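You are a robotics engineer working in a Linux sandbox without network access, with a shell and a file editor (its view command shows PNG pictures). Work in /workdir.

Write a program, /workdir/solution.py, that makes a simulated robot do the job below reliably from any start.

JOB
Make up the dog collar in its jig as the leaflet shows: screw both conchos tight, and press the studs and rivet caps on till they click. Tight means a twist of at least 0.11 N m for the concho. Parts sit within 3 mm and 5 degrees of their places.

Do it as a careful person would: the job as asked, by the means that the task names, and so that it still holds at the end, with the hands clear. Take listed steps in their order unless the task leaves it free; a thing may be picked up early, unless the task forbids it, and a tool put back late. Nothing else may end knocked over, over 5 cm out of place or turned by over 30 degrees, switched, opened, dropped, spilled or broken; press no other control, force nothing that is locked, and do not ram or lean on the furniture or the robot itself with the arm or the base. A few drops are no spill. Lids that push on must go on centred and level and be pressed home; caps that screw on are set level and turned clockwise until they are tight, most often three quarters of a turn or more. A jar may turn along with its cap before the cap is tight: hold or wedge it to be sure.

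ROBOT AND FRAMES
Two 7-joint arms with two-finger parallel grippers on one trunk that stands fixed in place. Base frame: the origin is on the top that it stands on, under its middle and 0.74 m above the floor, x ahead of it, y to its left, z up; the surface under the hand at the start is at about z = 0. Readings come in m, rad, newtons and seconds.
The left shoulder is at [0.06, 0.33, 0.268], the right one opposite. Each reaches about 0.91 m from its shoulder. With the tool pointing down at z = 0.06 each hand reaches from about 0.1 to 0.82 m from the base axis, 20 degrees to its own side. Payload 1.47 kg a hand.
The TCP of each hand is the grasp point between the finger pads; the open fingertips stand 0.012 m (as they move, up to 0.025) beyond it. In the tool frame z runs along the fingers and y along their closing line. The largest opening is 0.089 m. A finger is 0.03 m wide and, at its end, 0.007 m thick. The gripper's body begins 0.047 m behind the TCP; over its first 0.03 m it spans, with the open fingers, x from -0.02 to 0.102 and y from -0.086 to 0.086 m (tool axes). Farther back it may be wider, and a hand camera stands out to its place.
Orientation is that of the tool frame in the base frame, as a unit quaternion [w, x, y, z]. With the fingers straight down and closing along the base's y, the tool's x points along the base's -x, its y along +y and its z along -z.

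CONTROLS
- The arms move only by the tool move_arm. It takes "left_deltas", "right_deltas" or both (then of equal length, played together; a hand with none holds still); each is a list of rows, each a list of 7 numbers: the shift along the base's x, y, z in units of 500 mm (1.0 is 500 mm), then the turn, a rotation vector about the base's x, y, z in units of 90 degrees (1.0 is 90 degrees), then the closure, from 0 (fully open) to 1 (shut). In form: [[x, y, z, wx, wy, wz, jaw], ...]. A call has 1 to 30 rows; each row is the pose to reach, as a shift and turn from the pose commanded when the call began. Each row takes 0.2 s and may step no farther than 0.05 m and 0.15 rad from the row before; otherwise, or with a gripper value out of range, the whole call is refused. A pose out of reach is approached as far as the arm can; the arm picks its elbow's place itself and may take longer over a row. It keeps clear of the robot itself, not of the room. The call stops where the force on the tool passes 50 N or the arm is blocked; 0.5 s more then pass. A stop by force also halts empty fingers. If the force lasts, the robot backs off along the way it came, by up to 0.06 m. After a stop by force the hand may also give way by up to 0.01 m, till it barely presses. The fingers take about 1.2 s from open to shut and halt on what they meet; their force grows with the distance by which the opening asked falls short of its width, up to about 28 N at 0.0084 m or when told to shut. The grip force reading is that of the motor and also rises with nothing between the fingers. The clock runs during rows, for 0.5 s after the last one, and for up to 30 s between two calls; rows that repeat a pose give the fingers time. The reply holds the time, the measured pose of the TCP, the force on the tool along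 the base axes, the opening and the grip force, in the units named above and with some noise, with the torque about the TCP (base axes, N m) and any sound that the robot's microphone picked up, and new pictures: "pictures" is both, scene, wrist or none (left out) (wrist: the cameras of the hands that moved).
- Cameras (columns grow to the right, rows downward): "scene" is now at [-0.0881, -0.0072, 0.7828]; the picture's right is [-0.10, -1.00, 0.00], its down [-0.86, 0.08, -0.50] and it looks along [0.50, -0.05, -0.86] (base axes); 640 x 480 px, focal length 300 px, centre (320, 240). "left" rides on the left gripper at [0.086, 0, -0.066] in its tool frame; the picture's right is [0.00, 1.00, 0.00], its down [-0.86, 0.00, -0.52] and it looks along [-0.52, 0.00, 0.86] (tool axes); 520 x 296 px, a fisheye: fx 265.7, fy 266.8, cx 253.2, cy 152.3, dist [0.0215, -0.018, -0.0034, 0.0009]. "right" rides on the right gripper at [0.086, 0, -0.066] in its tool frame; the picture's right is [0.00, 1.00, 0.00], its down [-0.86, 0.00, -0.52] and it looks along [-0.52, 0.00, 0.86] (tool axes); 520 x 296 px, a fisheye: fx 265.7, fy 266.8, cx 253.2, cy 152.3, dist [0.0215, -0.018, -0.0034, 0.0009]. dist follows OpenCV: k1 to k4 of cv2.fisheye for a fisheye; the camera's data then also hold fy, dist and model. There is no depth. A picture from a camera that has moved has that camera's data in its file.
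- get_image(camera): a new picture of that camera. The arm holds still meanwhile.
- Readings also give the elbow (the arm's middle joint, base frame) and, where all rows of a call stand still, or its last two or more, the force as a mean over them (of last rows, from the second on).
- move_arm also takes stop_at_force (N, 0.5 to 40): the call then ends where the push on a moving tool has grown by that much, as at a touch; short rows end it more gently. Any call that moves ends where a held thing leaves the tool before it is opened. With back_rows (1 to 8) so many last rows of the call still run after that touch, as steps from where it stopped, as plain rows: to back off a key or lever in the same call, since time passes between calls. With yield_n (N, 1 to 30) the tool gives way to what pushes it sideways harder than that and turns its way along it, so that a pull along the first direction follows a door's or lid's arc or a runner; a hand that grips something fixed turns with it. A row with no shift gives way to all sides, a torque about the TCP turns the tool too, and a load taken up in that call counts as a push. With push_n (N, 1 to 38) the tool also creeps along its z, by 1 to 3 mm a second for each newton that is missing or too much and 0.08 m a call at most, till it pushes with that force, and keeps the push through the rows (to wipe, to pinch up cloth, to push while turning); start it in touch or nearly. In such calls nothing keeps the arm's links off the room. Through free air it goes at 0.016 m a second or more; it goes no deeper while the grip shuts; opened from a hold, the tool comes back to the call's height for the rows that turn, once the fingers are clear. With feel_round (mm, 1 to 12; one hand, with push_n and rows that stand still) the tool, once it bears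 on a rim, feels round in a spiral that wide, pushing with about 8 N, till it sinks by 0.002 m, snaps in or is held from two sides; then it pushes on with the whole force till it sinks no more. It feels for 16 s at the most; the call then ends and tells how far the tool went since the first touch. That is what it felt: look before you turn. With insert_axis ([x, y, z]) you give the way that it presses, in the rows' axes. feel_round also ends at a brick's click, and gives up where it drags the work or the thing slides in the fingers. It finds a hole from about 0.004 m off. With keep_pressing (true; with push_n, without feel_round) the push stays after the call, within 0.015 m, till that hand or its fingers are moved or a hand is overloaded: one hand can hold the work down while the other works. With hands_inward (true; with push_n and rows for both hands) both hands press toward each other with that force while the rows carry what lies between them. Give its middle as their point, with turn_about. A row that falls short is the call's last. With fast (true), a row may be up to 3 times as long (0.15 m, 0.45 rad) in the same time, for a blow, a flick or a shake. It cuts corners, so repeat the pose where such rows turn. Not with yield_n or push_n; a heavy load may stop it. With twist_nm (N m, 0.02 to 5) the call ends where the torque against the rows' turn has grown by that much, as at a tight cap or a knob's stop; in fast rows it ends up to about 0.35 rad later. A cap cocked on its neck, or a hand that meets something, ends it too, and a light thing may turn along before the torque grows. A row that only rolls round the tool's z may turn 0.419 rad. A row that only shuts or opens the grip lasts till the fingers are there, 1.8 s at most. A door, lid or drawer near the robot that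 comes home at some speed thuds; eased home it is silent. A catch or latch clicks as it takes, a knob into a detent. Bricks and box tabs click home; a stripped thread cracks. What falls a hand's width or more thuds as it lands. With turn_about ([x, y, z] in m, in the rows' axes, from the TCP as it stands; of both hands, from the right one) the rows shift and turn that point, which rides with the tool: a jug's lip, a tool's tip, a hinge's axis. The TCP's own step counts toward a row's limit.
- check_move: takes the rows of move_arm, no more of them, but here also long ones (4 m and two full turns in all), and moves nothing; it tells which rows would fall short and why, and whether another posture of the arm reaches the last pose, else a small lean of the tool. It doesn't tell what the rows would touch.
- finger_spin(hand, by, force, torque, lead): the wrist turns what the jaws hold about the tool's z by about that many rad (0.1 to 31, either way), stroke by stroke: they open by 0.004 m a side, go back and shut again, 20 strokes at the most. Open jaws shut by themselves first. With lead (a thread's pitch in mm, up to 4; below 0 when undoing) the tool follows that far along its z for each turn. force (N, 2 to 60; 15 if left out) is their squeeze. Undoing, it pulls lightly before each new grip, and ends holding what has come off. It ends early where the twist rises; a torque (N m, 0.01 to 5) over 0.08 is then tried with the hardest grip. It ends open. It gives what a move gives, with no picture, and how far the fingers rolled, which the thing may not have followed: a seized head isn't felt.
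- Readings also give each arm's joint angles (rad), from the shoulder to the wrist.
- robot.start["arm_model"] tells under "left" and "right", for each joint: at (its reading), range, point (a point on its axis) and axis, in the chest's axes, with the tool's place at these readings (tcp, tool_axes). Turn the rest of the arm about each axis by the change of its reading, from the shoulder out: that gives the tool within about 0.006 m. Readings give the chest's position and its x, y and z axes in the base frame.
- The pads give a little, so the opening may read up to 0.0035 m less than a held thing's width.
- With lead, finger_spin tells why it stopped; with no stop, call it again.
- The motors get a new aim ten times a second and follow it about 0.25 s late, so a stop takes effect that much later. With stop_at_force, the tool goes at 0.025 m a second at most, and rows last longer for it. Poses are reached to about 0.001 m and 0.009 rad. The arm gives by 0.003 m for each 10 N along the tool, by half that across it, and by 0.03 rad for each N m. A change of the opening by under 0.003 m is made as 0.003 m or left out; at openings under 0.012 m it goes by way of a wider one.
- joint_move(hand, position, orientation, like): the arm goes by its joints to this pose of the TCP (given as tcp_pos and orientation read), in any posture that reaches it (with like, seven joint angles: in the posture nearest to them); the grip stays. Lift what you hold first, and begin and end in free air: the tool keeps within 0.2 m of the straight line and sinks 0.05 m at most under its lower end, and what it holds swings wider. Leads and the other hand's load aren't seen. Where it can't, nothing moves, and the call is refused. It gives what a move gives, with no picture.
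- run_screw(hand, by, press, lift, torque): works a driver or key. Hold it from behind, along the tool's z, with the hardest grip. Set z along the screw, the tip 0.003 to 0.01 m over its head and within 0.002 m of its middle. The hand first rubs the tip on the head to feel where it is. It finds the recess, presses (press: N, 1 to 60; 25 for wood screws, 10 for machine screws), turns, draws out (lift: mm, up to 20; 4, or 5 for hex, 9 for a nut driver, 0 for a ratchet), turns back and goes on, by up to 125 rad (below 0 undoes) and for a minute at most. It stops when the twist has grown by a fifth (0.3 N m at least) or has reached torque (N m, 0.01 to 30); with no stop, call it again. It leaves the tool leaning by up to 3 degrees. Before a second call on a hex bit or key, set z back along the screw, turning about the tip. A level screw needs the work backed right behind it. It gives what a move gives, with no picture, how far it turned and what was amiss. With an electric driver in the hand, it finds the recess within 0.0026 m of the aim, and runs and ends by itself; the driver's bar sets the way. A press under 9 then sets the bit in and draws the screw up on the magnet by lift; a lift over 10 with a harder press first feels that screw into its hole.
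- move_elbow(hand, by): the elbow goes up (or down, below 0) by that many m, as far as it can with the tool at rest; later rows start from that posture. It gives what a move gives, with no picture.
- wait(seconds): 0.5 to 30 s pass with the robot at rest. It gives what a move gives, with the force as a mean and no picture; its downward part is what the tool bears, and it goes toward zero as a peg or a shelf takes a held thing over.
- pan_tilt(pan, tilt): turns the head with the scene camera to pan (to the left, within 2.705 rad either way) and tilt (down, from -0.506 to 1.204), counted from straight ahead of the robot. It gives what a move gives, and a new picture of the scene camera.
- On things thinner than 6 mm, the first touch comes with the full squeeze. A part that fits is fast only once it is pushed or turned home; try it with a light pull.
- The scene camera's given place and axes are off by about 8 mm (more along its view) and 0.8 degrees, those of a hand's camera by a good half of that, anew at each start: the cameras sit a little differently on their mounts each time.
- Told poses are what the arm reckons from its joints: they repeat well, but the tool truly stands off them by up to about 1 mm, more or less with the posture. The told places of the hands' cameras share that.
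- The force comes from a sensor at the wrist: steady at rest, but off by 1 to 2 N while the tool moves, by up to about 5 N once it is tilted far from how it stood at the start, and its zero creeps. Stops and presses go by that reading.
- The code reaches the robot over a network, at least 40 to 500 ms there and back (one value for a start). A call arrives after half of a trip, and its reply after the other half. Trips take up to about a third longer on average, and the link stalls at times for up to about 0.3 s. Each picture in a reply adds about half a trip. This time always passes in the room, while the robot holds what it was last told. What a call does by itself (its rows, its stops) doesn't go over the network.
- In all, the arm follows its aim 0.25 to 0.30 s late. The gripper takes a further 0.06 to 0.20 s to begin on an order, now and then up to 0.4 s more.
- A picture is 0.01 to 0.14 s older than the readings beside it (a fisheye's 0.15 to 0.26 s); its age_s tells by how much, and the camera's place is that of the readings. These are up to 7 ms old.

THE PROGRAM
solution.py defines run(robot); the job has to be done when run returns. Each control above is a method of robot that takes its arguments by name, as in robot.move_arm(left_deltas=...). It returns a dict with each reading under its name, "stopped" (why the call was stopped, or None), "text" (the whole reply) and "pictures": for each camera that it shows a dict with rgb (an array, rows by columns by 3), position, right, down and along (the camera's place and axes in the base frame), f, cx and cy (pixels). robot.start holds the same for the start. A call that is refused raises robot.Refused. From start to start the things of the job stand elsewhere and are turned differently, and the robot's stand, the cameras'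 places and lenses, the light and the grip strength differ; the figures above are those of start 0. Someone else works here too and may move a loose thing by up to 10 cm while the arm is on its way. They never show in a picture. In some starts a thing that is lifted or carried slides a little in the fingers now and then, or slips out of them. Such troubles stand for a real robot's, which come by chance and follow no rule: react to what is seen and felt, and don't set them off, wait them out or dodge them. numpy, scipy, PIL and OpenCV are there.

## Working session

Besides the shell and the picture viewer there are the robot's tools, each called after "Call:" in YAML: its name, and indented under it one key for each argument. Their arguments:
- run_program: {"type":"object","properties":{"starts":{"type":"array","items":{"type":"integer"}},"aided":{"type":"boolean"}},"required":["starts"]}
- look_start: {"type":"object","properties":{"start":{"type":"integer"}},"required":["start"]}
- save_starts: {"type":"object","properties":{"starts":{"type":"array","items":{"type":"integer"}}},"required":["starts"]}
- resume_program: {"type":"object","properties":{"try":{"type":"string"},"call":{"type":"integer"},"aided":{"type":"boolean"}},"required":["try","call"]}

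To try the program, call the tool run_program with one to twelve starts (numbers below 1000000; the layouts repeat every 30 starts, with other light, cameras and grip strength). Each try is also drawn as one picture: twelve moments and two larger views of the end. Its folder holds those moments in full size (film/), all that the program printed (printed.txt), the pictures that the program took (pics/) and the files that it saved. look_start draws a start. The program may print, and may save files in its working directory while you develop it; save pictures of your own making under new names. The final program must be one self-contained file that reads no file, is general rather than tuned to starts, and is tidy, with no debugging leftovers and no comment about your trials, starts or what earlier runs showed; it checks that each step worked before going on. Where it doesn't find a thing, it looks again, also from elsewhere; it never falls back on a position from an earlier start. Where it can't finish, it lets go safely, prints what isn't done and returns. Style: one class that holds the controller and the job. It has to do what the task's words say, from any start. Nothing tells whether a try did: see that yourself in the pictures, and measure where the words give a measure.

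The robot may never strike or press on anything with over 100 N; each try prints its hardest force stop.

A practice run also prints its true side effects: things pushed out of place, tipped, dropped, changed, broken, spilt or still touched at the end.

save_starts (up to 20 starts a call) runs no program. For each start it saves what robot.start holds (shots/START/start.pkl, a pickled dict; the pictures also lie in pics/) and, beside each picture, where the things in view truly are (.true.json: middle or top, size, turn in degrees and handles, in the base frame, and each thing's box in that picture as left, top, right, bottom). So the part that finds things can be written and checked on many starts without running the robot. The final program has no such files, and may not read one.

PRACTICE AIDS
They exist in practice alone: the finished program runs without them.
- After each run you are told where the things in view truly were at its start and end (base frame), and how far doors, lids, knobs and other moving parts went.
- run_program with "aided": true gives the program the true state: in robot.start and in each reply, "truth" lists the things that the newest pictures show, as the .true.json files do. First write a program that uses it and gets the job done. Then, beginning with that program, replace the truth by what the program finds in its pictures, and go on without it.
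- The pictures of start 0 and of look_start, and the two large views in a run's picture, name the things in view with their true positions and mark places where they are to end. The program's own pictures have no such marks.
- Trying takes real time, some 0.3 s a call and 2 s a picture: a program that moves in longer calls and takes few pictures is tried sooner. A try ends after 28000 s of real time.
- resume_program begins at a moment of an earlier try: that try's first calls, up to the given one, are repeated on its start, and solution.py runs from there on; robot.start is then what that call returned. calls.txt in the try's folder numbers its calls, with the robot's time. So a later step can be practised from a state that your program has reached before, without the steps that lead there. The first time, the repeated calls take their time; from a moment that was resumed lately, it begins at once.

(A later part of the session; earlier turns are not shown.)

```bash
cd /workdir; for d in runs/026*; do echo "# $d"; grep -E '^ (found|holds|closed)|^   \.' $d/log.txt | sed -E "s/(left|right) joints allow a turn about the tool's z of: \[[^]]*\] \| //; s/ +/ /g; s/\[ /[/g" | cut -c1-175 | sed -n '3,21p'; done
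```

```text
# runs/026_start120
 closed 73 right aim [288.3 20.2 36.4] at [288.6 20.3 36.6] x [1.0, 0.01, 0.0] width 72.0 for 72.6
 holds plate [-0.3 0. 13.6] w 73 sink 2.5 margin 9.0 direct True [0.0, 0.0, -1.0]
 found 89 plate [240.7 -31.2 16.2] [0.7 0.2 18.8] TRUE [241. -31. 16.] tilt 15 yaw -89.0 err [-0.3 -0.2 0.2]
 closed 95 right aim [249.1 -31.2 30.8] at [249.1 -30.7 30.9] x [1.0, 0.02, -0.0] width 72.0 for 72.6
 holds plate [-8.3 0. 14.7] w 73 sink 1.2 margin 9.0 direct True [0.32, 0.0, -0.95]
 found 111 plate [240.7 -34.7 16.2] [0.5 -0.1 18.4] TRUE [241. -35. 16.] tilt 15 yaw -89.0 err [-0.3 0.3 0.2]
 closed 117 right aim [249.1 -34.4 30.9] at [249.1 -34.1 30.8] x [1.0, 0.02, -0.0] width 72.0 for 72.6
 holds plate [-8.4 0. 14.6] w 73 sink 1.2 margin 9.0 direct True [0.32, -0.0, -0.95]
 found 133 plate [241.5 -45.6 16.3] [-0. 0.2 17.3] TRUE [242. -46. 16.] tilt 15 yaw -90.0 err [-0.5 0.4 0.3]
 closed 139 right aim [249.8 -45.5 31. ] at [250.1 -45.4 30.7] x [1.0, 0.0, 0.0] width 72.0 for 72.6
 holds plate [-8.7 0. 14.4] w 73 sink 1.2 margin 9.0 direct True [0.3, 0.0, -0.95]
 found 165 plate [267.6 -96.5 14. ] [3.3 0. 0. ] TRUE [268. -97. 13.] tilt 0 yaw -87.0 err [-0.4 0.5 1. ]
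 closed 172 right aim [267.4 -96.2 37.6] at [267.9 -95.6 38.3] x [-0.06, 1.0, 0.0] width 30.0 for 22.0
 found 183 plate [266.7 -96.2 14. ] [4. 0. 0.] TRUE [267. -96. 13.] tilt 0 yaw -86.0 err [-0.3 -0.2 1. ]
 closed 190 right aim [266.7 -96.6 37.6] at [267.5 -96.1 38.3] x [0.07, -1.0, 0.0] width 30.0 for 22.0
 found 201 plate [267.4 -96.2 14. ] [3.9 0. 0. ] TRUE [268. -96. 13.] tilt 0 yaw -86.0 err [-0.6 -0.2 1. ]
 closed 208 right aim [267.2 -96.4 37.6] at [267.5 -95.9 38.2] x [0.07, -1.0, 0.0] width 30.0 for 22.0
 found 219 plate [267.3 -96.4 14. ] [3.8 0. 0. ] TRUE [268. -96. 13.] tilt 0 yaw -86.0 err [-0.7 -0.4 1. ]
 closed 226 right aim [267.2 -96.3 37.6] at [268.1 -95.9 38.2] x [0.07, -1.0, 0.0] width 30.0 for 22.0
# runs/026_start124
 closed 73 right aim [338.3 70.5 36.4] at [338.3 69.7 36.8] x [1.0, 0.0, 0.0] width 72.0 for 72.6
 holds plate [0. -0. 13.8] w 73 sink 2.5 margin 9.0 direct True [0.0, 0.0, -1.0]
 found 89 plate [330.4 64.9 22.1] [-0.6 -0.6 -1.7] TRUE [330. 65. 22.] tilt 0 yaw -91.0 err [0.4 -0.1 0.1]
 closed 95 right aim [330. 65.3 35.4] at [330.2 65.7 35.5] x [1.0, -0.01, 0.03] width 72.0 for 72.6
 holds plate [-0.2 0. 13.4] w 73 sink 2.5 margin 9.0 direct True [0.0, 0.0, -1.0]
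 found 111 plate [300.3 39.3 14. ] [-0.8 0. 0. ] TRUE [300. 39. 13.] tilt 0 yaw -91.0 err [0.3 0.3 1. ]
 . 117 move_arm [311.2 49.4 39. ] [0.1, 0.0, 0.2] stopped in row 1 (right hand): the held thing left the tool; the commanded pose is now the measured one
 closed 118 right aim [309. 37.5 30.2] at [311.2 49. 39.3] x [-1.0, 0.01, 0.0] width 80.0 for 72.6
 found 129 plate [300.2 34.5 14. ] [-0.5 0. 0. ] TRUE [300. 34. 13.] tilt 0 yaw -90.0 err [0.2 0.5 1. ]
 closed 136 right aim [309.8 33. 30.2] at [311.1 42.6 36.7] x [1.0, -0.01, 0.0] width 80.5 for 72.6
 found 147 plate [310.1 96.5 14. ] [-1.6 0. 0. ] TRUE [310. 96. 13.] tilt 0 yaw -92.0 err [0.1 0.5 1. ]
 closed 154 right aim [310.4 96.5 30.2] at [313. 86.3 38.9] x [1.0, -0.03, 0.0] width 80.0 for 72.6
 found 165 plate [310.1 97.2 14. ] [-1.6 0. 0. ] TRUE [310. 97. 13.] tilt 0 yaw -92.0 err [0.1 0.2 1. ]
 closed 172 right aim [309.8 97.2 30.2] at [312.4 86.4 39.2] x [-1.0, 0.02, 0.0] width 80.5 for 72.6
 found 183 plate [310.4 97.4 14. ] [-1.4 0. 0. ] TRUE [310. 97. 13.] tilt 0 yaw -91.0 err [0.4 0.4 1. ]
 closed 190 right aim [310.5 99.2 30.2] at [312.5 89.3 39.2] x [-1.0, 0.03, 0.0] width 80.0 for 72.6
 found 201 plate [311. 100.2 14. ] [-1.6 0. 0. ] TRUE [311. 100. 13.] tilt 0 yaw -92.0 err [-0. 0.2 1. ]
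 closed 208 right aim [311.9 124.1 37.6] at [312.1 124.5 38.2] x [-0.03, -1.0, 0.0] width 30.0 for 22.0
 found 219 plate [311.4 100.3 14. ] [-1.1 0. 0. ] TRUE [311. 100. 13.] tilt 0 yaw -91.0 err [0.4 0.3 1. ]
# runs/026_start127
 closed 74 right aim [288.5 -30.5 36.4] at [289.1 -30.1 36.3] x [1.0, 0.01, 0.0] width 71.9 for 72.6
 holds plate [-0.6 0. 13.3] w 73 sink 2.5 margin 9.0 direct True [0.0, 0.0, -1.0]
 found 90 plate [243.3 -92.4 16. ] [1.8 0.1 17.5] TRUE [243. -92. 16.] tilt 14 yaw -88.0 err [0.3 -0.4 -0. ]
 found 103 plate [319. -111.7 14. ] [-2. 0. 0.] TRUE [319. -111. 13.] tilt 0 yaw -92.0 err [-0. -0.7 1. ]
 . 109 move_arm [321.9 -108.8 38.8] [0.4, -0.1, -0.3] stops so far: 1, the hardest at 57 N | stopped in row 1 (right hand): the force on the tool passed its limit at 57 N (the
 closed 110 right aim [318.7 -111.2 30.2] at [322.2 -108.9 38.5] x [-1.0, 0.04, 0.0] width 79.9 for 72.6
 found 121 plate [319.2 -111.7 14. ] [-2.1 0. 0. ] TRUE [319. -111. 13.] tilt 0 yaw -92.0 err [0.2 -0.7 1. ]
 . 127 move_arm [321.9 -109.1 38.5] [-0.1, -0.5, 0.8] stops so far: 1, the hardest at 57 N | stopped in row 1 (right hand): the held thing left the tool; the commanded pose is
 closed 128 right aim [319. -111.3 30.2] at [322. -109.5 38.1] x [-1.0, 0.03, 0.0] width 79.9 for 72.6
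 found 139 plate [319.3 -112.2 14. ] [-2.1 0. 0. ] TRUE [319. -112. 13.] tilt 0 yaw -92.0 err [0.3 -0.2 1. ]
 . 145 move_arm [322.5 -110.3 38.6] [0.4, -0.1, 0.6] stops so far: 2, the hardest at 57 N | stopped in row 1 (right hand): the force on the tool passed its limit at 55 N (the 
 closed 146 right aim [318.8 -111.5 30.2] at [322.2 -110.2 38.9] x [-1.0, 0.03, 0.0] width 79.9 for 72.6
 found 157 plate [320.5 -114.3 14. ] [-3. 0. 0.] TRUE [320. -114. 13.] tilt 0 yaw -93.0 err [0.5 -0.3 1. ]
 . 163 move_arm [324.4 -113.2 38.9] [0.2, 0.1, 0.0] stops so far: 3, the hardest at 57 N | stopped in row 1 (right hand): the force on the tool passed its limit at 50 N (the r
 closed 164 right aim [320.7 -114.4 30.2] at [323.6 -113. 39.1] x [1.0, -0.05, 0.0] width 80.5 for 72.6
 found 175 plate [320.5 -113.8 14. ] [-2.9 0. 0. ] TRUE [320. -114. 13.] tilt 0 yaw -93.0 err [0.5 0.2 1. ]
 closed 182 right aim [320.5 -113.7 37.6] at [321.6 -113.6 38.4] x [0.05, 1.0, 0.0] width 30.0 for 22.0
 found 193 plate [320.4 -113.7 14. ] [-2.9 0. 0. ] TRUE [320. -114. 13.] tilt 0 yaw -93.0 err [0.4 0.3 1. ]
 . 199 move_arm [322. -112.1 38.6] [-0.2, 0.6, 0.5] stops so far: 4, the hardest at 57 N | stopped in row 1 (right hand): the force on the tool passed its limit at 56 N (the r
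# runs/026_start139
 closed 73 right aim [287.5 120.4 36.4] at [287.8 120.1 36.9] x [1.0, 0.0, 0.0] width 71.9 for 72.6
 holds plate [-0.3 -0. 13.9] w 73 sink 2.5 margin 9.0 direct True [0.0, 0.0, -1.0]
 found 89 plate [255. 103.1 14. ] [6.3 0. 0. ] TRUE [256. 103. 13.] tilt 0 yaw -84.0 err [-1. 0.1 1. ]
 closed 96 right aim [254.9 103.4 30.2] at [257.4 101.9 39. ] x [-0.99, -0.11, 0.0] width 80.0 for 72.6
 found 107 plate [255. 103.1 14. ] [6.2 0. 0. ] TRUE [256. 103. 13.] tilt 0 yaw -84.0 err [-1. 0.1 1. ]
 . 113 move_arm [257.5 101.9 38.9] [0.6, 0.0, -0.1] stopped in row 1 (right hand): the held thing left the tool; the commanded pose is now the measured one
 closed 114 right aim [255. 103.4 30.2] at [257.6 102. 39.1] x [-0.99, -0.11, 0.0] width 80.3 for 72.6
 found 125 plate [255. 104.1 14. ] [6. 0. 0.] TRUE [256. 104. 13.] tilt 0 yaw -84.0 err [-1. 0.1 1. ]
 closed 132 right aim [255.4 104.6 30.2] at [258.8 102.2 38.6] x [0.99, 0.11, 0.0] width 80.9 for 72.6
 found 143 plate [254.9 104.5 14. ] [6. 0. 0.] TRUE [256. 104. 13.] tilt 0 yaw -84.0 err [-1.1 0.5 1. ]
 . 149 move_arm [258.2 102.2 38.9] [0.9, 0.0, -0.1] stopped in row 1 (right hand): the held thing left the tool; the commanded pose is now the measured one
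 closed 150 right aim [255.4 104.6 30.2] at [258.1 102.2 39.1] x [0.99, 0.1, 0.0] width 80.9 for 72.6
 found 161 plate [255.2 104.6 14. ] [5.7 0. 0. ] TRUE [256. 104. 13.] tilt 0 yaw -84.0 err [-0.8 0.6 1. ]
 closed 168 right aim [255.5 104.7 30.2] at [258.1 102.5 39. ] x [1.0, 0.1, 0.0] width 80.9 for 72.6
 found 179 plate [255.1 104.7 14. ] [5.7 0. 0. ] TRUE [256. 104. 13.] tilt 0 yaw -84.0 err [-0.9 0.7 1. ]
 closed 186 right aim [255.5 104.7 30.2] at [258.4 102.6 38.4] x [1.0, 0.1, 0.0] width 80.3 for 72.6
 found 197 plate [255. 105.3 14. ] [5.7 0. 0. ] TRUE [256. 105. 13.] tilt 0 yaw -84.0 err [-1. 0.3 1. ]
 closed 204 right aim [255.5 105.5 30.2] at [258.1 102.7 38.3] x [1.0, 0.1, 0.0] width 81.2 for 72.6
 found 215 plate [255.1 105.2 14. ] [5.5 0. 0. ] TRUE [256. 105. 13.] tilt 0 yaw -85.0 err [-0.9 0.2 1. ]
```

```bash
cd /workdir; ls; ls dev; wc -l dev/core_a.py dev/core_b.py; cat dev/cfg.json; cat dev/patch.py
```

```text
dev
pics
runs
shots
solution.py
start0
view
__pycache__
ba0.pkl
ba0.py
build.sh
cal.pkl
cal.py
cal2.pkl
cam.py
cases.py
cfg.json
collect.py
cols.py
comp.pkl
comp.py
comp2.py
core.py
core_a.py
core_b.py
core_old.py
d87.py
data.py
dry.py
dv.py
dv2.py
exa.py
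exp1.py
exp_flip.py
exp_park.py
fitp.py
gl.py
h0.py
jm.py
layouts.pkl
lg
lg.sh
ll.py
look.py
mem.py
miss.py
mont.py
motion.py
out.png
p1.py
p2.py
p3.py
p4.py
p5.py
p6.py
parts.pkl
patch.py
prep.py
py
rec.py
refs.pkl
refs.py
refs2.py
replay.py
rj.py
rr.py
stock.py
sum.py
t1.py
t2.py
t4.py
trace.py
v0.py
vision.py
wrap.py
  622 dev/core_a.py
 1007 dev/core_b.py
 1629 total
{"bad":20,"time":3000,"drop":4,"strap":0,"only":["strap","plate","rosette","tab"]}
class F:
    def __init__(s,p): s.p=p; s.s=open(p).read()
    def rep(s,a,b,n=1):
        assert s.s.count(a)==n,(s.s.count(a),a); s.s=s.s.replace(a,b)
    def span(s,a,b,new):
        i=s.s.index(a); j=s.s.index(b,i) if b else len(s.s); s.s=s.s[:i]+new+s.s[j:]
    def save(s): open(s.p,'w').write(s.s)
A=F('/workdir/dev/core_a.py'); B=F('/workdir/dev/core_b.py')
def done():
    A.save(); B.save(); open('/workdir/dev/core.py','w').write(A.s+B.s)
```

```bash
cd /workdir; sed -n 1,420p dev/core_a.py
```

```text
"""Makes up the dog collar in its jig. Lengths are in millimetres, angles in radians."""
from itertools import compress
from types import SimpleNamespace

import cv2
import numpy as np
from scipy.spatial.transform import Rotation

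# The robot

HANDS = ('left', 'right')
UP = np.array([0.0, 0.0, 1.0])
FULL_OPENING = 89.0
JOINT_COMPLIANCE = 1.2e-6
TOOL_COMPLIANCE = 0.22
TIME_ALLOWED = 6000
ELBOW_SWING = 1.2
# Elbow swing, forearm roll and wrist bend from which postures are sought; a wrist bent back reaches nearer the base.
ARM_SEEDS = [(0, 0, 0.7), (0, 1.3, 1.35), (0, -1.3, 1.35), (0.8, 0, 0.7), (-0.8, 0, 0.7), (0, 2.9, -0.7), (0, -2.9, -0.7)]
JOINT_MARGINS = (0.1, 0.1, 0.1, 0.02, 0.02, 0.1, 0.1)
# Both arms fold up to park; the right one, with no wall beside it, then turns its shoulder away from the jig.
FOLDED = (-0.88, -0.82, 0.0, 2.64, 0.0, 1.32)
PARKING = {'left': [FOLDED], 'right': [FOLDED, (-2.4, 0.2, 0.0, 1.4, 0.0, 1.54)]}
PARKED_RADIUS = {'left': 190, 'right': 150}
CAMERA_OFFSET = np.array([0.0, -39.4, -101.6])
CAMERA_AXES = np.array([[0, 1, 0], [-0.8559, 0, -0.5172], [-0.5172, 0, 0.8559]]).T

# The jig, in the frame of its board: the buckle lies toward +y.

BOARD_SIZE = (117.5, 329.5)
BOARD_TOP = 12.0
STRAP_TOP = 20.0
COLLAR = (-70.0, 12.0)
# From the buckle on: place along the strap, letter on the leaflet, height of the tip.
POSTS = [(166, 'C', 29.0), (134, 'D', 25.3), (96, 'B', 28.0), (58, 'D', 25.3), (24, 'A', 27.5),
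         (-24, 'A', 27.5), (-58, 'D', 25.3), (-96, 'B', 28.0), (-134, 'D', 25.3), (-166, 'D', 25.3)]
# By letter: what goes on the post, and the thickness of what lies under it on the strap.
FASTENERS = {'A': ('cap', 2), 'B': ('concho', 3), 'C': ('stud', 4), 'D': ('stud', 0)}
TIGHT = 0.15
# Wooden blocks and rests: x, y, half length, half width, top.
BLOCKS = [(x, y, 4, 14, 16) for x in (-93.5, -46.5) for y in (-213, 12, 217)]
RESTS = [(83, -115, 23, 5, 22), (83, 115, 23, 5, 22), (8, 58, 16, 3, 21), (8, 92, 16, 3, 21)]
# Whatever else stands on the board, in the form that clearance() takes.
FIXTURES = [(0, 0, 0, *BOARD_SIZE, 0, BOARD_TOP), (-70, 2, 0, 19, 300, 0, 16.5), (-70, 260, 0, 25, 32, 0, 23),
            (8, -100, 0, 0, 0, 7, 24), (8, -160, 0, 0, 0, 7, 24), (80.5, 262, 0, 7, 16, 0, 21)]
# Room left for the walls, and for the tools and boxes that stand farther along the bench.
SURROUNDINGS = [(670, 0, 0, 300, 1500, 0, 1500), (0, 1150, 0, 1500, 300, 0, 1500)] + [
    (0, side * (start + 300), 0, 600, 300, 0, top) for side in (-1, 1) for start, top in ((475, 45), (600, 120))]

# Rings of the turned things, bore first: height from the middle, radius, weight as a crease, weight as a spot.
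PROFILES = {
    'stud': [(-9, 3, 0, 1), (-9, 6.8, 0.7, 0), (-2.5, 6.8, 0.4, 0), (-1, 6.8, 0, 0), (9, 1.4, 0, 2)],
    'cap': [(-6, 3, 0, 1.5), (-6, 6.3, 0.7, 0), (0.5, 6.3, 0.3, 0), (2.5, 6.1, 0, 0), (4.6, 4.4, 0, 0),
            (5.9, 1.6, 0, 0)],
    'concho': [(-7, 3.2, 0, 1.5), (-7, 12.5, 0.7, 0), (1.7, 12.5, 0.7, 0), (3.8, 6.6, 1, 0), (6.6, 3, 0, 0)],
    'spool': [(-22, 18.5, 0, 0), (22, 18.5, 1, 0), (22, 7, 1, 0)]}
# Tilts in degrees at which they rest on a flat top, and at which they may lean on something.
RESTING_TILTS = {'stud': (0, 90, 119), 'cap': (0, 89), 'concho': (0, 90, 164, 180), 'spool': (0,)}
LEANING_TILTS = {'stud': (45, 150), 'cap': (45, 135, 180), 'concho': (33, 60, 130), 'spool': ()}
# Leans of the hand at which a part may be set down.
LEANS = np.radians(np.arange(-20, 69, 4))
# Offsets along the tool's x and y at which a hole is felt for.
SEARCH = [(0, 0), (1.1, 0), (-1.1, 0), (0, 1.1), (0, -1.1), (2.2, 0), (-2.2, 0),
          (1.2, 1.2), (-1.2, 1.2), (-1.2, -1.2), (1.2, -1.2)]

# Colours as log ratios of red and of blue to green, with their spread.
TINTS = {'board': [(-0.35, 0.3, 0.25)], 'paper': [(0.06, -0.08, 0.1)], 'strap': [(0.43, -0.62, 0.16)],
         'plate': [(0.25, -1.1, 0.4)], 'rosette': [(0.88, -0.12, 0.3)], 'tab': [(0.27, -0.16, 0.14)],
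         'cap': [(0.25, -1.05, 0.3)], 'stud': [(0.04, -0.05, 0.13)], 'concho': [(0.04, -0.05, 0.13), (-0.85, -0.05, 0.25)]}
# Mixes of red, green and blue in which a thing outshines what lies around it.
TONES = {'bright': (1, 0, 0), 'dark': (0, -0.5, -0.5), 'red': (1, -1, 0), 'yellow': (-0.6, 1.3, -0.7)}
# Edge strengths are kept as whole multiples of one in this many, to save memory.
EDGE_UNIT = 2000


# Geometry. A pose is (x, y, z, yaw, roll, pitch); most functions take stacks of their arguments.

def rotation(vector):
    return Rotation.from_rotvec(vector).as_matrix()


def unit(vectors):
    return vectors / (np.linalg.norm(vectors, axis=-1, keepdims=True) + 1e-9)


def tilted(tilt, yaw):
    return np.stack(np.broadcast_arrays(np.sin(tilt) * np.cos(yaw), np.sin(tilt) * np.sin(yaw), np.cos(tilt)), -1)


def at_height(point, z):
    return np.array([point[0], point[1], z], float)


def apart(one, other):
    """Distance in plan."""
    return np.linalg.norm(np.asarray(one)[..., :2] - np.asarray(other)[..., :2], axis=-1)


def lattice(*ranges):
    return np.stack(np.meshgrid(*ranges, indexing='ij'), -1).reshape(-1, len(ranges)).astype(float)


def frame(poses):
    return Rotation.from_euler('ZXY', np.asarray(poses)[..., 3:]).as_matrix()


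def placed(points, poses):
    poses = np.asarray(poses, float)
    moved = np.reshape(points, (-1, 3)) @ frame(poses).swapaxes(-1, -2) + poses[..., None, :3]
    return moved.reshape(poses.shape[:-1] + np.shape(points))


def placed_prisms(prisms, pose):
    prisms = np.array(prisms, float)
    middles = placed(prisms[:, [0, 1, 6]], pose)
    return np.c_[middles[:, :2], prisms[:, 2] + pose[3], prisms[:, 3:6], middles[:, 2]]


def tool_axes(heading, lean=0.0):
    """Fingers down with the camera side toward heading; a lean raises that side."""
    return (rotation(np.multiply.outer(heading, UP)) @ np.diag([1.0, -1.0, -1.0])
            @ rotation(np.multiply.outer(lean, [0.0, 1.0, 0.0])))


def fingertip(opening):
    """How far the fingertips stand beyond the TCP."""
    return np.sqrt(55.0 ** 2 - (opening / 2 - 8.5) ** 2) - 29.6


def hand_shape(openings):
    """Balls (x, y, z, radius) in the tool frame that cover the hand."""
    across = np.linspace(-15, 15, 7)
    finger = np.vstack([lattice(across, [0, 3.7, 7.5], [0], [0]), lattice(across, [0, 12], [-14], [0]),
                        lattice([-10, 0, 10], [6, 20], [-42], [9]), lattice([-10, 10], [32], [-74, -94], [14])])
    body = np.vstack([lattice([-10, 10], [-40, -20, 20, 40], [-52, -72], [14]),
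                      lattice([35, 55, 75, 92], [-18, 0, 18], [-57, -77], [16]),
                      lattice([0], [0], [-110, -140, -170, -200, -230], [52])])
    finger = finger + np.stack(np.broadcast_arrays(0, openings / 2, fingertip(openings), 0), -1)[..., None, :]
    return np.concatenate([finger, finger * [1, -1, 1, 1], np.broadcast_to(body, finger.shape[:-2] + body.shape)], -2)


def beside(points, prism):
    """Distance in plan from an upright prism (x, y, yaw, half length, half width, rounding, top); inside below 0."""
    x, y, yaw, length, width, radius, _ = prism
    dx, dy = points[..., 0] - x, points[..., 1] - y
    along = np.abs(dx * np.cos(yaw) + dy * np.sin(yaw)) - length
    across = np.abs(dy * np.cos(yaw) - dx * np.sin(yaw)) - width
    return np.hypot(np.maximum(along, 0), np.maximum(across, 0)) + np.minimum(np.maximum(along, across), 0) - radius


def clearance(points, radii, prisms):
    """Least gap, up to 40, between balls (..., n, 3) and prisms.

    Heights are known better than places, so a gap under a bare point counts sixfold.
    """
    gaps = np.full(points.shape[:-1], 40.0) + radii
    scale = np.where(np.asarray(radii) > 0, 1.0, 6.0)
    low, high = points.reshape(-1, 3).min(0), points.reshape(-1, 3).max(0)
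    for prism in prisms:
        if beside((low + high) / 2, prism) < apart(low, high) / 2 + 40 + np.max(radii):
            above = np.maximum(points[..., 2] - prism[6], 0) * scale
            gaps = np.minimum(gaps, np.hypot(np.maximum(beside(points, prism), 0), above))
    return (gaps - radii).min(-1)


def hand_gap(positions, axes, openings, prisms):
    shape = hand_shape(openings).astype(np.float32)
    points = np.asarray(positions)[:, None] + shape[..., :3] @ np.asarray(axes).swapaxes(-1, -2)
    return clearance(points.astype(np.float32), shape[..., 3], np.float32(prisms))


def extent(kind, axes, toward):
    """How far a turned thing reaches from its middle in a direction."""
    height, radius, _, _ = np.array(PROFILES[kind], float).T
    cos = np.sum(axes * toward, -1)[..., None]
    return np.max(height * cos + radius * np.sqrt(np.maximum(1 - cos ** 2, 0)), -1)


def footprint(part):
    """The prism round a turned thing."""
    yaw = np.arctan2(part.axis[1], part.axis[0])
    ahead, left, behind, top = extent(part.kind, part.axis, tilted(np.pi / 2 * np.array([1, 1, 1, 0]),
                                                                   yaw + np.pi / 2 * np.arange(4)))
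    rounding = min(ahead, left) * part.axis[2] ** 4
    return (*(part.centre + tilted(np.pi / 2, yaw) * (ahead - behind) / 2)[:2], yaw,
            (ahead + behind) / 2 - rounding, left - rounding, rounding, part.centre[2] + top)


def landing(kind, centres, axes, widths, leans):
    """The TCP's height at which a part, given in the tool frame, is let go at a lean, and how badly it lands.

    Best it lands upright; on its side it is half way there.
    """
    down = tilted(leans, np.pi)
    lowest = np.sum(centres * down, -1) + extent(kind, axes, down)
    corner = 15 * np.abs(np.sin(leans)) + fingertip(widths) * np.cos(leans) + 0.7
    tilt = np.degrees(np.arccos(np.clip(-np.sum(axes * down, -1), -1, 1)))
    cost = np.minimum(0.04 * tilt + 0.5 * np.maximum(tilt - 25, 0), 12 + 0.3 * np.abs(tilt - 90))
    return np.maximum(lowest, corner), cost + 2 * np.maximum(corner - lowest, 0) + 0.5 * np.abs(leans)


def grounds(point, prisms):
    """Heights of the tops that a thing near a point may rest on."""
    inside = np.array([beside(np.asarray(point), prism) for prism in prisms])
    tops = prisms[:, 6]
    return np.unique(tops[(inside < 8) & (tops < 27) & (tops >= tops[inside < -14].max())])


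# Outlines: short segments (n, 2, 3) that keep the thing on their left.

def polyline(corners, z, step):
    runs = [np.linspace(a, b, int(np.ceil(apart(a, b) / step)) + 1) for a, b in zip(corners, corners[1:])]
    return np.insert(np.vstack([np.stack([run[:-1], run[1:]], 1) for run in runs]), 2, z, axis=2)


def rectangle(x, y, half_x, half_y, z, step=5.0):
    return polyline(np.array([[1, 1], [-1, 1], [-1, -1], [1, -1], [1, 1]]) * [half_x, half_y] + [x, y], z, step)


def circle(y, radius, count):
    """Round a disc, or with a negative count round a hole."""
    angles = np.linspace(0, 2 * np.pi, abs(count) + 1) * np.sign(count)
    corners = tilted(np.pi / 2, angles) * radius / np.cos(np.pi / count) + [0, y, 0]
    return np.stack([corners[:-1], corners[1:]], 1)


def drawing(tone, rim, skirt, holes=()):
    """A flat thing's edges; where its side shows, the rim appears lower by the skirt."""
    segments = np.vstack([rim, *(circle(y, 2.8, -8) for y in holes)])
    return SimpleNamespace(tone=tone, rim=rim, segments=segments, skirt=skirt * (np.arange(len(segments)) < len(rim)))


def joined(*models):
    """One drawing from pairs of a drawing and its place."""
    return SimpleNamespace(tone=models[0][0].tone, skirt=np.concatenate([model.skirt for model, _ in models]),
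                           segments=np.vstack([model.segments + place for model, place in models]))


def wood():
    return drawing('bright', np.vstack([rectangle(*block, 4) for block in BLOCKS + RESTS]), 2)


def leaflet_card():
    """The lower edges of the leaflet, from the middle of its foot."""
    return drawing('bright', polyline(np.array([[170, 210], [0, 210], [0, -210], [170, -210]]), 0, 20), 0)


def make_flat(name, post):
    """A flat part that goes over the posts, with its places on the board (of its top) and the ways to grip it.

    A grip is the heading of the hand, the width, and the place of the pads along the part.
    """
    x, y = COLLAR
    quarter, eighths = np.pi / 2, np.arange(8) * np.pi / 4
    if name == 'strap':
        flat = SimpleNamespace(
            look=drawing('bright', rectangle(0, 0, 16.5, 200, 0, 10), 1.7, [place for place, _, _ in POSTS]),
            thickness=3.5, rack=(83, 0, 25.5), seat=(x, y, STRAP_TOP), turns=(0, np.pi),
            prisms=[(0, 0, 0, 16.5, 200, 0, 0)],
            grips=lattice([quarter, -quarter], [33], [0, -25, 25, -50, 50, -80, 80]))
    elif name == 'plate':
        flat = SimpleNamespace(
            look=drawing('yellow', rectangle(0, 0, 11, 36.3, 0), 1, (-24, 24)),
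            thickness=2, rack=(8, 75, 23), seat=(x, y, STRAP_TOP + 2), turns=(0, np.pi),
            prisms=[(0, 0, 0, 11, 36.3, 0, 0)],
            grips=np.vstack([lattice([0, np.pi], [72.6], [0]), lattice([quarter, -quarter], [22], [0, -24, 24])]))
    elif name == 'rosette':
        flat = SimpleNamespace(
            look=drawing('red', circle(0, 17.5, 24), 2.5, [0]),
            thickness=3, rack=(8, -100 if post > 0 else -160, 24), seat=(x, y + post, STRAP_TOP + 3), turns=eighths,
            prisms=[(0, 0, 0, 0, 0, 18, 0)], grips=lattice(eighths, [35.5], [0]))
    else:
        flat = SimpleNamespace(
            look=drawing('dark', polyline(np.array([[-11, 10], [-11, -20], [11, -20], [11, 10]]), 0, 3), 4),
            thickness=4, rack=(80.5, 262, 25), seat=(x, y + post + 10, STRAP_TOP + 4), turns=[0],
            prisms=[(0, 0, 0, 11, 20, 0, 0), (0, 15, 0, 14, 3, 0, 26)],
            grips=np.vstack([lattice([quarter, -quarter], [22], [-14]), lattice([0, np.pi], [40], [0])]))
    flat.name, flat.pose, flat.done = name, None, False
    # The changes of pose that move its rim by a millimetre.
    half_x, half_y, _ = np.abs(flat.look.rim).max((0, 1))
    flat.sway = np.array([1, 1, 1, (name != 'rosette') / half_y, 1 / half_y, 1 / half_x])
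    return flat


def contour(kind, centres, axes, eye, count):
    """Segments and weights of the outline, and of the bright spots, that turned things show to an eye."""
    height, radius, crease, spot = np.array(PROFILES[kind], float).T
    outward = unit(np.c_[np.r_[-1, -np.diff(radius), 1], np.r_[0, np.diff(height), 0]])
    sight = unit(eye - centres)
    cos = np.sum(sight * axes, -1)[:, None]
    sin = np.sqrt(np.maximum(1 - cos ** 2, 1e-9))
    near = (sight - cos * axes) / sin
    frames = np.stack([near, np.cross(axes, near), axes], 1)
    rings = np.vstack(np.multiply.outer(radius, circle(0, 1, count)) + np.outer(height, UP)[:, None, None])
    bearings = (np.arange(count) + 0.5) * 2 * np.pi / count
    facing = np.clip(0.5 + 6 * ((cos * outward[:, 0])[..., None]
                                + (sin * outward[:, 1])[..., None] * np.cos(bearings)), 0, 1)
    below, above = facing[:, :-1], facing[:, 1:]
    shown = np.abs(below - above) + below * above * crease[:, None]
    spots = np.where(height[:, None] < 0, below, above) * spot[:, None] * np.abs(cos[..., None])
    grazing = -cos * outward[1:-1, 0] / (sin * outward[1:-1, 1] + 1e-6)
    turn = np.arccos(np.clip(grazing, -1, 1))[..., None, None, None] * np.array([1, -1])[:, None, None]
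    shares = np.array([[0, 1], [1, 2], [2, 3]]) / 3
    r, h = (value[:-1, None, None, None] + np.diff(value)[:, None, None, None] * shares for value in (radius, height))
    limbs = np.stack(np.broadcast_arrays(r * np.cos(turn), r * np.sin(turn), h), -1).reshape(len(cos), -1, 2, 3)
    local = np.concatenate([np.broadcast_to(rings, (len(cos), *rings.shape)), limbs], 1)
    steps = local[:, :, 1] - local[:, :, 0]
    lengths = np.hypot(steps[..., 1], steps[..., 0] * cos - steps[..., 2] * sin)
    weights = np.c_[shown.reshape(len(cos), -1), np.repeat(np.abs(grazing) < 1, 6, 1)] * lengths
    segments = (local.reshape(len(cos), -1, 3) @ frames + centres[:, None]).reshape(local.shape)
    marked = np.flatnonzero(np.repeat(spot, count))
    return (segments, weights), (segments[:, marked], spots.reshape(len(cos), -1)[:, marked] * lengths[:, marked])


# Pictures. Pixels are complex numbers: column + i * row.

def make_view(picture):
    left, _, right = np.linalg.svd(np.array([picture['right'], picture['down'], picture['along']]).T)
    return SimpleNamespace(
        rgb=np.ascontiguousarray(picture['rgb']), clear=np.ones(picture['rgb'].shape[:2], np.float32), cache={},
        origin=np.array(picture['position']) * 1000, axes=left @ right,
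        fx=picture['f'], fy=picture.get('fy', picture['f']), cx=picture['cx'], cy=picture['cy'],
        dist=np.float32([*picture['dist'][::-1], 1]) if 'dist' in picture else None)


def hand_view(picture, tcp, opening, mount):
    view = make_view(picture)
    view.tcp, view.tool, view.opening = tcp, view.axes @ CAMERA_AXES.T, opening
    return aim_view(view, mount)


def aim_view(view, mount):
    """Place a hand's view by the error of its camera's mount, and blank out the fingers."""
    told = view.tool @ CAMERA_AXES
    view.origin, view.axes = view.tcp + told @ (CAMERA_OFFSET + mount[:3]), told @ rotation(mount[3:])
    end, half = fingertip(view.opening), view.opening / 2
    finger = np.vstack([lattice([-16, 16], [half - 1.4, half + 9.4], [end + 1.4]),
                        lattice([-16, 16], [half - 1.4, half + 24], [end - 42])])
    view.clear[:] = 0
    view.clear[1:-1, 1:-1] = 1
    for side in (1, -1):
        blank(view, view.tcp + (finger * [1, side, 1]) @ view.tool.T)
    return view


def blank(view, points):
    """Leave out of a view what lies behind a thing with these corners."""
    pixels = project(view, points)
    cv2.fillConvexPoly(view.clear, cv2.convexHull(np.c_[pixels.real, pixels.imag].round().astype(np.int32)), 0)
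    view.cache = {}


def closeup(view, point, reach):
    """The part of a view that shows what is within reach of a point."""
    pixel, half = project(view, point), int(reach * view.fx / np.linalg.norm(point - view.origin)) + 15
    top, left = np.clip([int(pixel.imag) - half, int(pixel.real) - half], 0, np.array(view.clear.shape) - 15)
    window = np.s_[top:top + 2 * half, left:left + 2 * half]
    return SimpleNamespace(**{**vars(view), 'rgb': view.rgb[window], 'clear': view.clear[window], 'cache': {},
                              'cx': view.cx - int(left), 'cy': view.cy - int(top)})


def project(view, points):
    x, y, z = np.moveaxis(((points - view.origin) @ view.axes).astype(np.float32), -1, 0)
    radius = np.hypot(x, y) + 1e-6
    angle = np.arctan2(radius, z)
    if view.dist is None:
        bent = np.tan(np.minimum(angle, 1.5))
    else:
        bent = angle * np.polyval(view.dist, np.minimum(angle * angle, 2.5))
    return (x * bent / radius * view.fx + view.cx) + 1j * (y * bent / radius * view.fy + view.cy)


def sample(image, pixels):
    """The image at these pixels; zero outside it."""
    pixels = np.asarray(pixels, np.complex64)
    flat = np.resize(pixels, (-(-pixels.size // 1024), 1024))
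    values = cv2.remap(image, flat.view(np.float32).reshape(-1, 1024, 2), None, cv2.INTER_LINEAR)
    return values.reshape(-1, *image.shape[2:])[:pixels.size].reshape(pixels.shape + image.shape[2:])


def smooth(image, blur):
    return cv2.GaussianBlur(np.asarray(image, np.float32), (0, 0), blur)


def likeness(view, tint):
    """From 0 to 1: how close a view's colours are to a tint."""
    if tint not in view.cache:
        rgb = smooth(view.rgb, 0.7)
        ratios = np.log((rgb[..., [0, 2]] + 2) / (rgb[..., [1]] + 2))
        alike = np.max([np.exp(-np.sum((ratios - np.float32([red, blue])) ** 2, -1) / (2 * spread ** 2))
                        for red, blue, spread in TINTS[tint]], 0)
        view.cache[tint] = alike * np.clip(rgb.max(-1) / 25 - 1, 0, 1) * view.clear
    return view.cache[tint]


def glints(view):
    """From 0 to 1: small white spots. A stud on its base mirrors the bench, and only its tip shines."""
    if 'glints' not in view.cache:
        pale = view.rgb.min(-1)
        view.cache['glints'] = np.clip(smooth(pale, 0.7) / (smooth(pale, 3) + 5) - 1, 0, 1) * likeness(view, 'stud')
    return view.cache['glints']


def edges(view, tone, blur):
    """Edges at twice the picture's size, evened out in contrast, with the clear area as third plane.

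    With a tone they are its gradient; without one, colour edges of either sign, their angle doubled.
    """
    if (tone, blur) not in view.cache:
        rgb = cv2.resize(np.float32(view.rgb), None, fx=2, fy=2, interpolation=cv2.INTER_CUBIC).clip(0)
        mixes = [TONES[tone]] if tone else [(0.33, 0.33, 0.33), (1, -1, 0), (0, 1, -1)]
        planes = smooth(rgb @ np.float32(mixes).T, 2 * blur)
        slope = (cv2.Sobel(planes, -1, 1, 0) + 1j * cv2.Sobel(planes, -1, 0, 1)) * (blur + 0.6) / 4
        if not tone:
            slope = np.sum(slope ** 2, -1)
            slope /= np.sqrt(np.abs(slope)) + 1e-6
        level = np.sqrt(smooth(np.abs(slope) ** 2, 4 + 2 * blur)) + 1 + 0.02 * smooth(rgb[..., 1], 8)
        clear = cv2.resize(view.clear, None, fx=2, fy=2)
        slope *= clear / level
        view.cache[tone, blur] = np.int16(np.dstack([slope.real, slope.imag, clear]) * EDGE_UNIT)
```

```bash
cd /workdir; sed -n 420,622p dev/core_a.py
```

```text
        view.cache[tone, blur] = np.int16(np.dstack([slope.real, slope.imag, clear]) * EDGE_UNIT)
    return view.cache[tone, blur]


def match(view, segments, weights, tone, blur):
    """How much edge a view shows along segments (..., n, 2, 3), and how much of them it can see."""
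    ends = project(view, segments)
    along = ends[..., 1] - ends[..., 0]
    across = -1j * along / (np.abs(along) + 1e-6)
    across = across if tone else across ** 2
    found = sample(edges(view, tone, blur), ends.sum(-1) + 0.5 + 0.5j) / np.float32(EDGE_UNIT)
    response = found[..., 0] * across.real + found[..., 1] * across.imag
    return np.array([np.sum(weights * response, -1), np.sum(weights * found[..., 2], -1)])


def cover(view, outline, poses, tint, depth):
    """How much more of a tint lies in a band inside an outline than in one outside it."""
    inward = np.cross(UP, unit(outline[:, 1] - outline[:, 0])) * depth
    bands = outline.mean(1) + np.array([1, 0.35, -0.35, -1])[:, None, None] * inward
    return sample(likeness(view, tint), project(view, placed(bands, poses))).mean(-1) @ [0.5, 0.5, -0.5, -0.5]


def in_sight(view, points, prisms):
    """Which points show in a view, with nothing in front of them."""
    rays = points[:, None] + unit(view.origin - points)[:, None] * np.array([0, 8, 16, 25, 35, 50, 80, 130])[:, None]
    return (sample(view.clear, project(view, points)) > 0.9) & (clearance(rays, 0, prisms) > 1)


# Fitting

def scan(score, candidates):
    return np.concatenate([score(batch) for batch in np.array_split(candidates, 1 + len(candidates) // 1000)])


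def climb(score, start, spread, rounds=12, count=120):
    """The parameters near start that score best, by a cross-entropy search."""
    random = np.random.default_rng(0)
    middle, shape = np.array(start, float), np.diag(spread)
    weights = np.log(count // 5 + 0.5) - np.log(np.arange(count // 5) + 1)
    weights /= weights.sum()
    for _ in range(rounds):
        steps = random.standard_normal((count, len(shape))) @ shape
        best = steps[np.argsort(-score(middle + steps))[:len(weights)]]
        middle += weights @ best
        shape = np.linalg.qr(np.vstack([0.3 * shape, np.sqrt(weights)[:, None] * best]), 'r')
    return middle


def as_seen(model, pose, view):
    """A drawing's segments as a view sees them near a pose, and their weights."""
    eye = (view.origin - pose[:3]) @ frame(pose)
    sight = eye - model.segments.mean(1)
    side_shows = np.sum(np.cross(model.segments[:, 1] - model.segments[:, 0], UP) * sight, 1) > 0
    weights = np.minimum(180 / np.linalg.norm(sight, axis=1), 1) ** 2
    return model.segments - (side_shows * model.skirt)[:, None, None] * UP, weights


def fit_drawings(models, views, guess, spread):
    """The pose, about a spread off a guess at most, that fits drawings to views, and how well they fit."""
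    seen = [(view, model.tone, *as_seen(model, guess, view)) for view in views for model in models]
    spread = np.array(spread, float)

    def tally(poses, blur):
        return sum(match(view, placed(segments, poses), weights, tone, blur) for view, tone, segments, weights in seen)

    def score(poses, blur):
        return tally(poses, blur)[0] - 0.5 * np.sum(((poses - guess) / (spread + 1e-9)) ** 2, 1)

    pose = climb(lambda poses: score(poses, 1.5), guess, spread, 10, 200)
    pose = climb(lambda poses: score(poses, 0.5), pose, spread / 4, 12)
    found, visible = tally(pose[None], 0.5)[:, 0]
    return pose, found / (visible + 2)


def fit_fallen(flat, views, guess, prisms):
    """The pose of a flat part that may lean on something, and how well it fits."""
    starts = guess + lattice([0], [0], [-4, 4], [0], [-5, 0, 5], [-5, 0, 5]) * flat.sway
    pose, _ = max((fit_drawings([flat.look], views, start, 3 * flat.sway) for start in starts), key=lambda fit: fit[1])
    slides = pose + np.outer(np.arange(-70, 71), np.r_[frame(pose)[:, 1], 0, 0, 0])
    scores = sum(match(view, placed(flat.look.segments, slides), 1.0, flat.look.tone, 1.0)[0] for view in views)
    pose, quality = fit_drawings([flat.look], views, slides[np.argmax(scores)], 2 * flat.sway)
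    for top in grounds(pose[:3], prisms) + flat.thickness:
        if np.abs(placed(flat.look.rim, pose)[..., 2] - top).max() < 2:
            pose = np.array([*pose[:2], top, pose[3], 0, 0])
    return pose, quality


def fit_mount(model, views, board):
    """The error of a hand camera's mount, and the board's pose, from views of the racked board.

    The first four views differ by a turn of the wrist alone.
    """
    shifts = []
    steps = np.arange(-42, 43, 2.0)
    candidates = lattice(steps, steps, [-12, -8, -4, 0, 4, 8, 12], [0], [0], [0])
    for view in views[:4]:
        segments, weights = as_seen(model, board, view)
        near = weights > 0.45

        def score(changes):
            return match(view, placed(segments[near], board + changes), 1.0, model.tone, 1.5)[0]

        shifts.append(climb(score, candidates[np.argmax(scan(score, candidates))], [2, 2, 3, 0.015, 0, 0], 8))
    shifts = np.array(shifts)
    system = np.vstack([np.c_[-view.axes, np.eye(3)[:, :2]] for view in views[:4]])
    offsets = np.linalg.lstsq(system, shifts[:, :3].ravel(), rcond=None)[0]
    board = board + [*offsets[3:], 0, np.median(shifts[:, 3]), 0, 0]
    seen = [(view, *as_seen(model, board, view)) for view in views]
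    moves = np.eye(6)[[0, 1, 3]]

    def tally(errors, blur):
        total = 0
        for view, segments, _ in seen:
            points = placed(segments, board + errors[:, 6:] @ moves)
            local = ((points - view.origin) @ view.axes).reshape(len(errors), -1, 3) - errors[:, None, :3]
            points = (local @ rotation(errors[:, 3:6]) @ view.axes.T + view.origin).reshape(points.shape)
            total = total + match(view, points, 1.0, model.tone, blur)
        return total

    spread = np.array([1.5, 1.5, 1.5, 0.01, 0.01, 0.01, 1.5, 1.5, 0.005])
    best = climb(lambda errors: tally(errors, 1.5)[0], np.r_[offsets[:3], np.zeros(6)], spread, 20)
    best = climb(lambda errors: tally(errors, 0.5)[0], best, spread / 3, 25)
    found, visible = tally(best[None], 0.5)[:, 0]
    return best[:6], board + best[6:] @ moves, found / (visible + 2)


def part_match(kind, views, poses, blur, count=16):
    """Score and quality of a turned thing at poses (middle, axis)."""
    total = 0
    for view in views:
        outline, spots = contour(kind, poses[:, :3], unit(poses[:, 3:]), view.origin, count)
        total = total + match(view, *outline, None, blur)
        if spots[1].size:
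            total = total + match(view, *spots, 'bright', blur)
    found, visible = total
    return (found - 0.25 * visible) / len(views), found / (visible + 5)


def fit_part(kind, views, guess, reach, floors, trials=5):
    """The turned thing of a kind that best fits the views near a guess, resting on one of the floors."""
    resting = np.radians(RESTING_TILTS[kind])
    axes = np.vstack([tilted(tilt, np.linspace(0, 2 * np.pi, 1 + int(18 * np.sin(tilt)), endpoint=False))
                      for tilt in np.r_[resting, np.radians(LEANING_TILTS[kind])]])
    steps = np.arange(-reach, reach + 1, 2.0)
    grid = lattice(guess[0] + steps, guess[1] + steps, floors, np.arange(len(axes)))
    axes = axes[grid[:, 3].astype(int)]
    starts = np.c_[grid[:, :2], grid[:, 2] + extent(kind, axes, -UP), axes]

    def score(poses, blur, count=16):
        axis = unit(poses[:, 3:])
        afloat = np.abs((poses[:, 2] - extent(kind, axis, -UP))[:, None] - floors).min(1)
        leaning = np.abs(np.arccos(axis[:, 2:]) - resting).min(1)
        return (part_match(kind, views, poses, blur, count)[0] - 2 * np.maximum(afloat - 0.5, 0) ** 2
                - 4 * np.minimum(leaning / 0.15, 1) - 20 * (np.linalg.norm(poses[:, 3:], axis=1) - 1) ** 2)

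    scores, found = scan(lambda poses: score(poses, 1.0, 10), starts), []
    for _ in range(trials):
        start = starts[np.argmax(scores)]
        scores[(axes @ start[3:] > 0.85) & (np.linalg.norm(starts[:, :3] - start[:3], axis=1) < 5)] = -np.inf
        found.append(climb(lambda poses: score(poses, 0.6), start, [1, 1, 0.5, 0.1, 0.1, 0.06], 7, 50))
    found = np.array(found)
    scores = score(found, 0.4)
    best = climb(lambda poses: score(poses, 0.4), found[np.argmax(scores)], [0.3, 0.3, 0.3, 0.04, 0.04, 0.04], 7, 80)
    rival = np.max(scores[unit(found[:, 3:]) @ unit(best[3:]) < 0.85], initial=0)
    part = SimpleNamespace(kind=kind, centre=best[:3], axis=unit(best[3:]), score=scores.max(),
                           doubt=rival / max(scores.max(), 1))
    part.quality = part_match(kind, views, best[None], 0.4)[1][0] * (filling(part, views) if kind in TINTS else 1)
    heights = floors + extent(kind, part.axis, -UP)
    part.centre = at_height(part.centre, heights[np.argmin(np.abs(heights - part.centre[2]))])
    return part


def merit(part):
    return part.quality * np.sqrt(max(part.score, 0))


def skin(part, trim, share):
    """Points on a turned part, between ends trimmed by so much, at a share of its radius."""
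    height, radius, _, _ = np.array(PROFILES[part.kind], float).T
    levels = np.linspace(height[0] + trim + 0.01, height[-1] - 2 * trim - 0.01, 7)
    rings = [circle(0, share * np.interp(level, height, radius), 16)[:, 0] + level * UP for level in levels]
    return part.centre + Rotation.align_vectors([part.axis], [UP])[0].apply(np.vstack(rings))


def filling(part, views):
    """How much of a turned part's body shows its colour, or how well an upright stud's tip shines."""
    body = skin(part, 1, 0.8)
    found, visible = np.sum([[sample(plane, project(view, body)).sum()
                              for plane in (likeness(view, part.kind), view.clear)] for view in views], 0)
    tip = part.centre + PROFILES['stud'][-1][0] * part.axis + lattice([-0.8, 0, 0.8], [-0.8, 0, 0.8], [0])
    shine = np.mean([sample(glints(view), project(view, tip)).max() for view in views])
    return max(found / (visible + 2), min(1.3 * shine, 0.7) * (part.kind == 'stud' and part.axis[2] > 0.9))


def peaks(strength, least, spacing):
    return (strength == cv2.dilate(strength, np.ones((spacing, spacing)))) & (strength > least)


def find_rough(score, xs, ys, yaws, z=0.0, pitch=0.0):
    """The best pose in a range, and its score."""
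    poses = lattice(xs, ys, [z], yaws, [0], [pitch])
    pose = climb(score, poses[np.argmax(scan(score, poses))], [4, 4, 0, 0.02, 0, 0])
    return pose, score(pose[None])[0]
```

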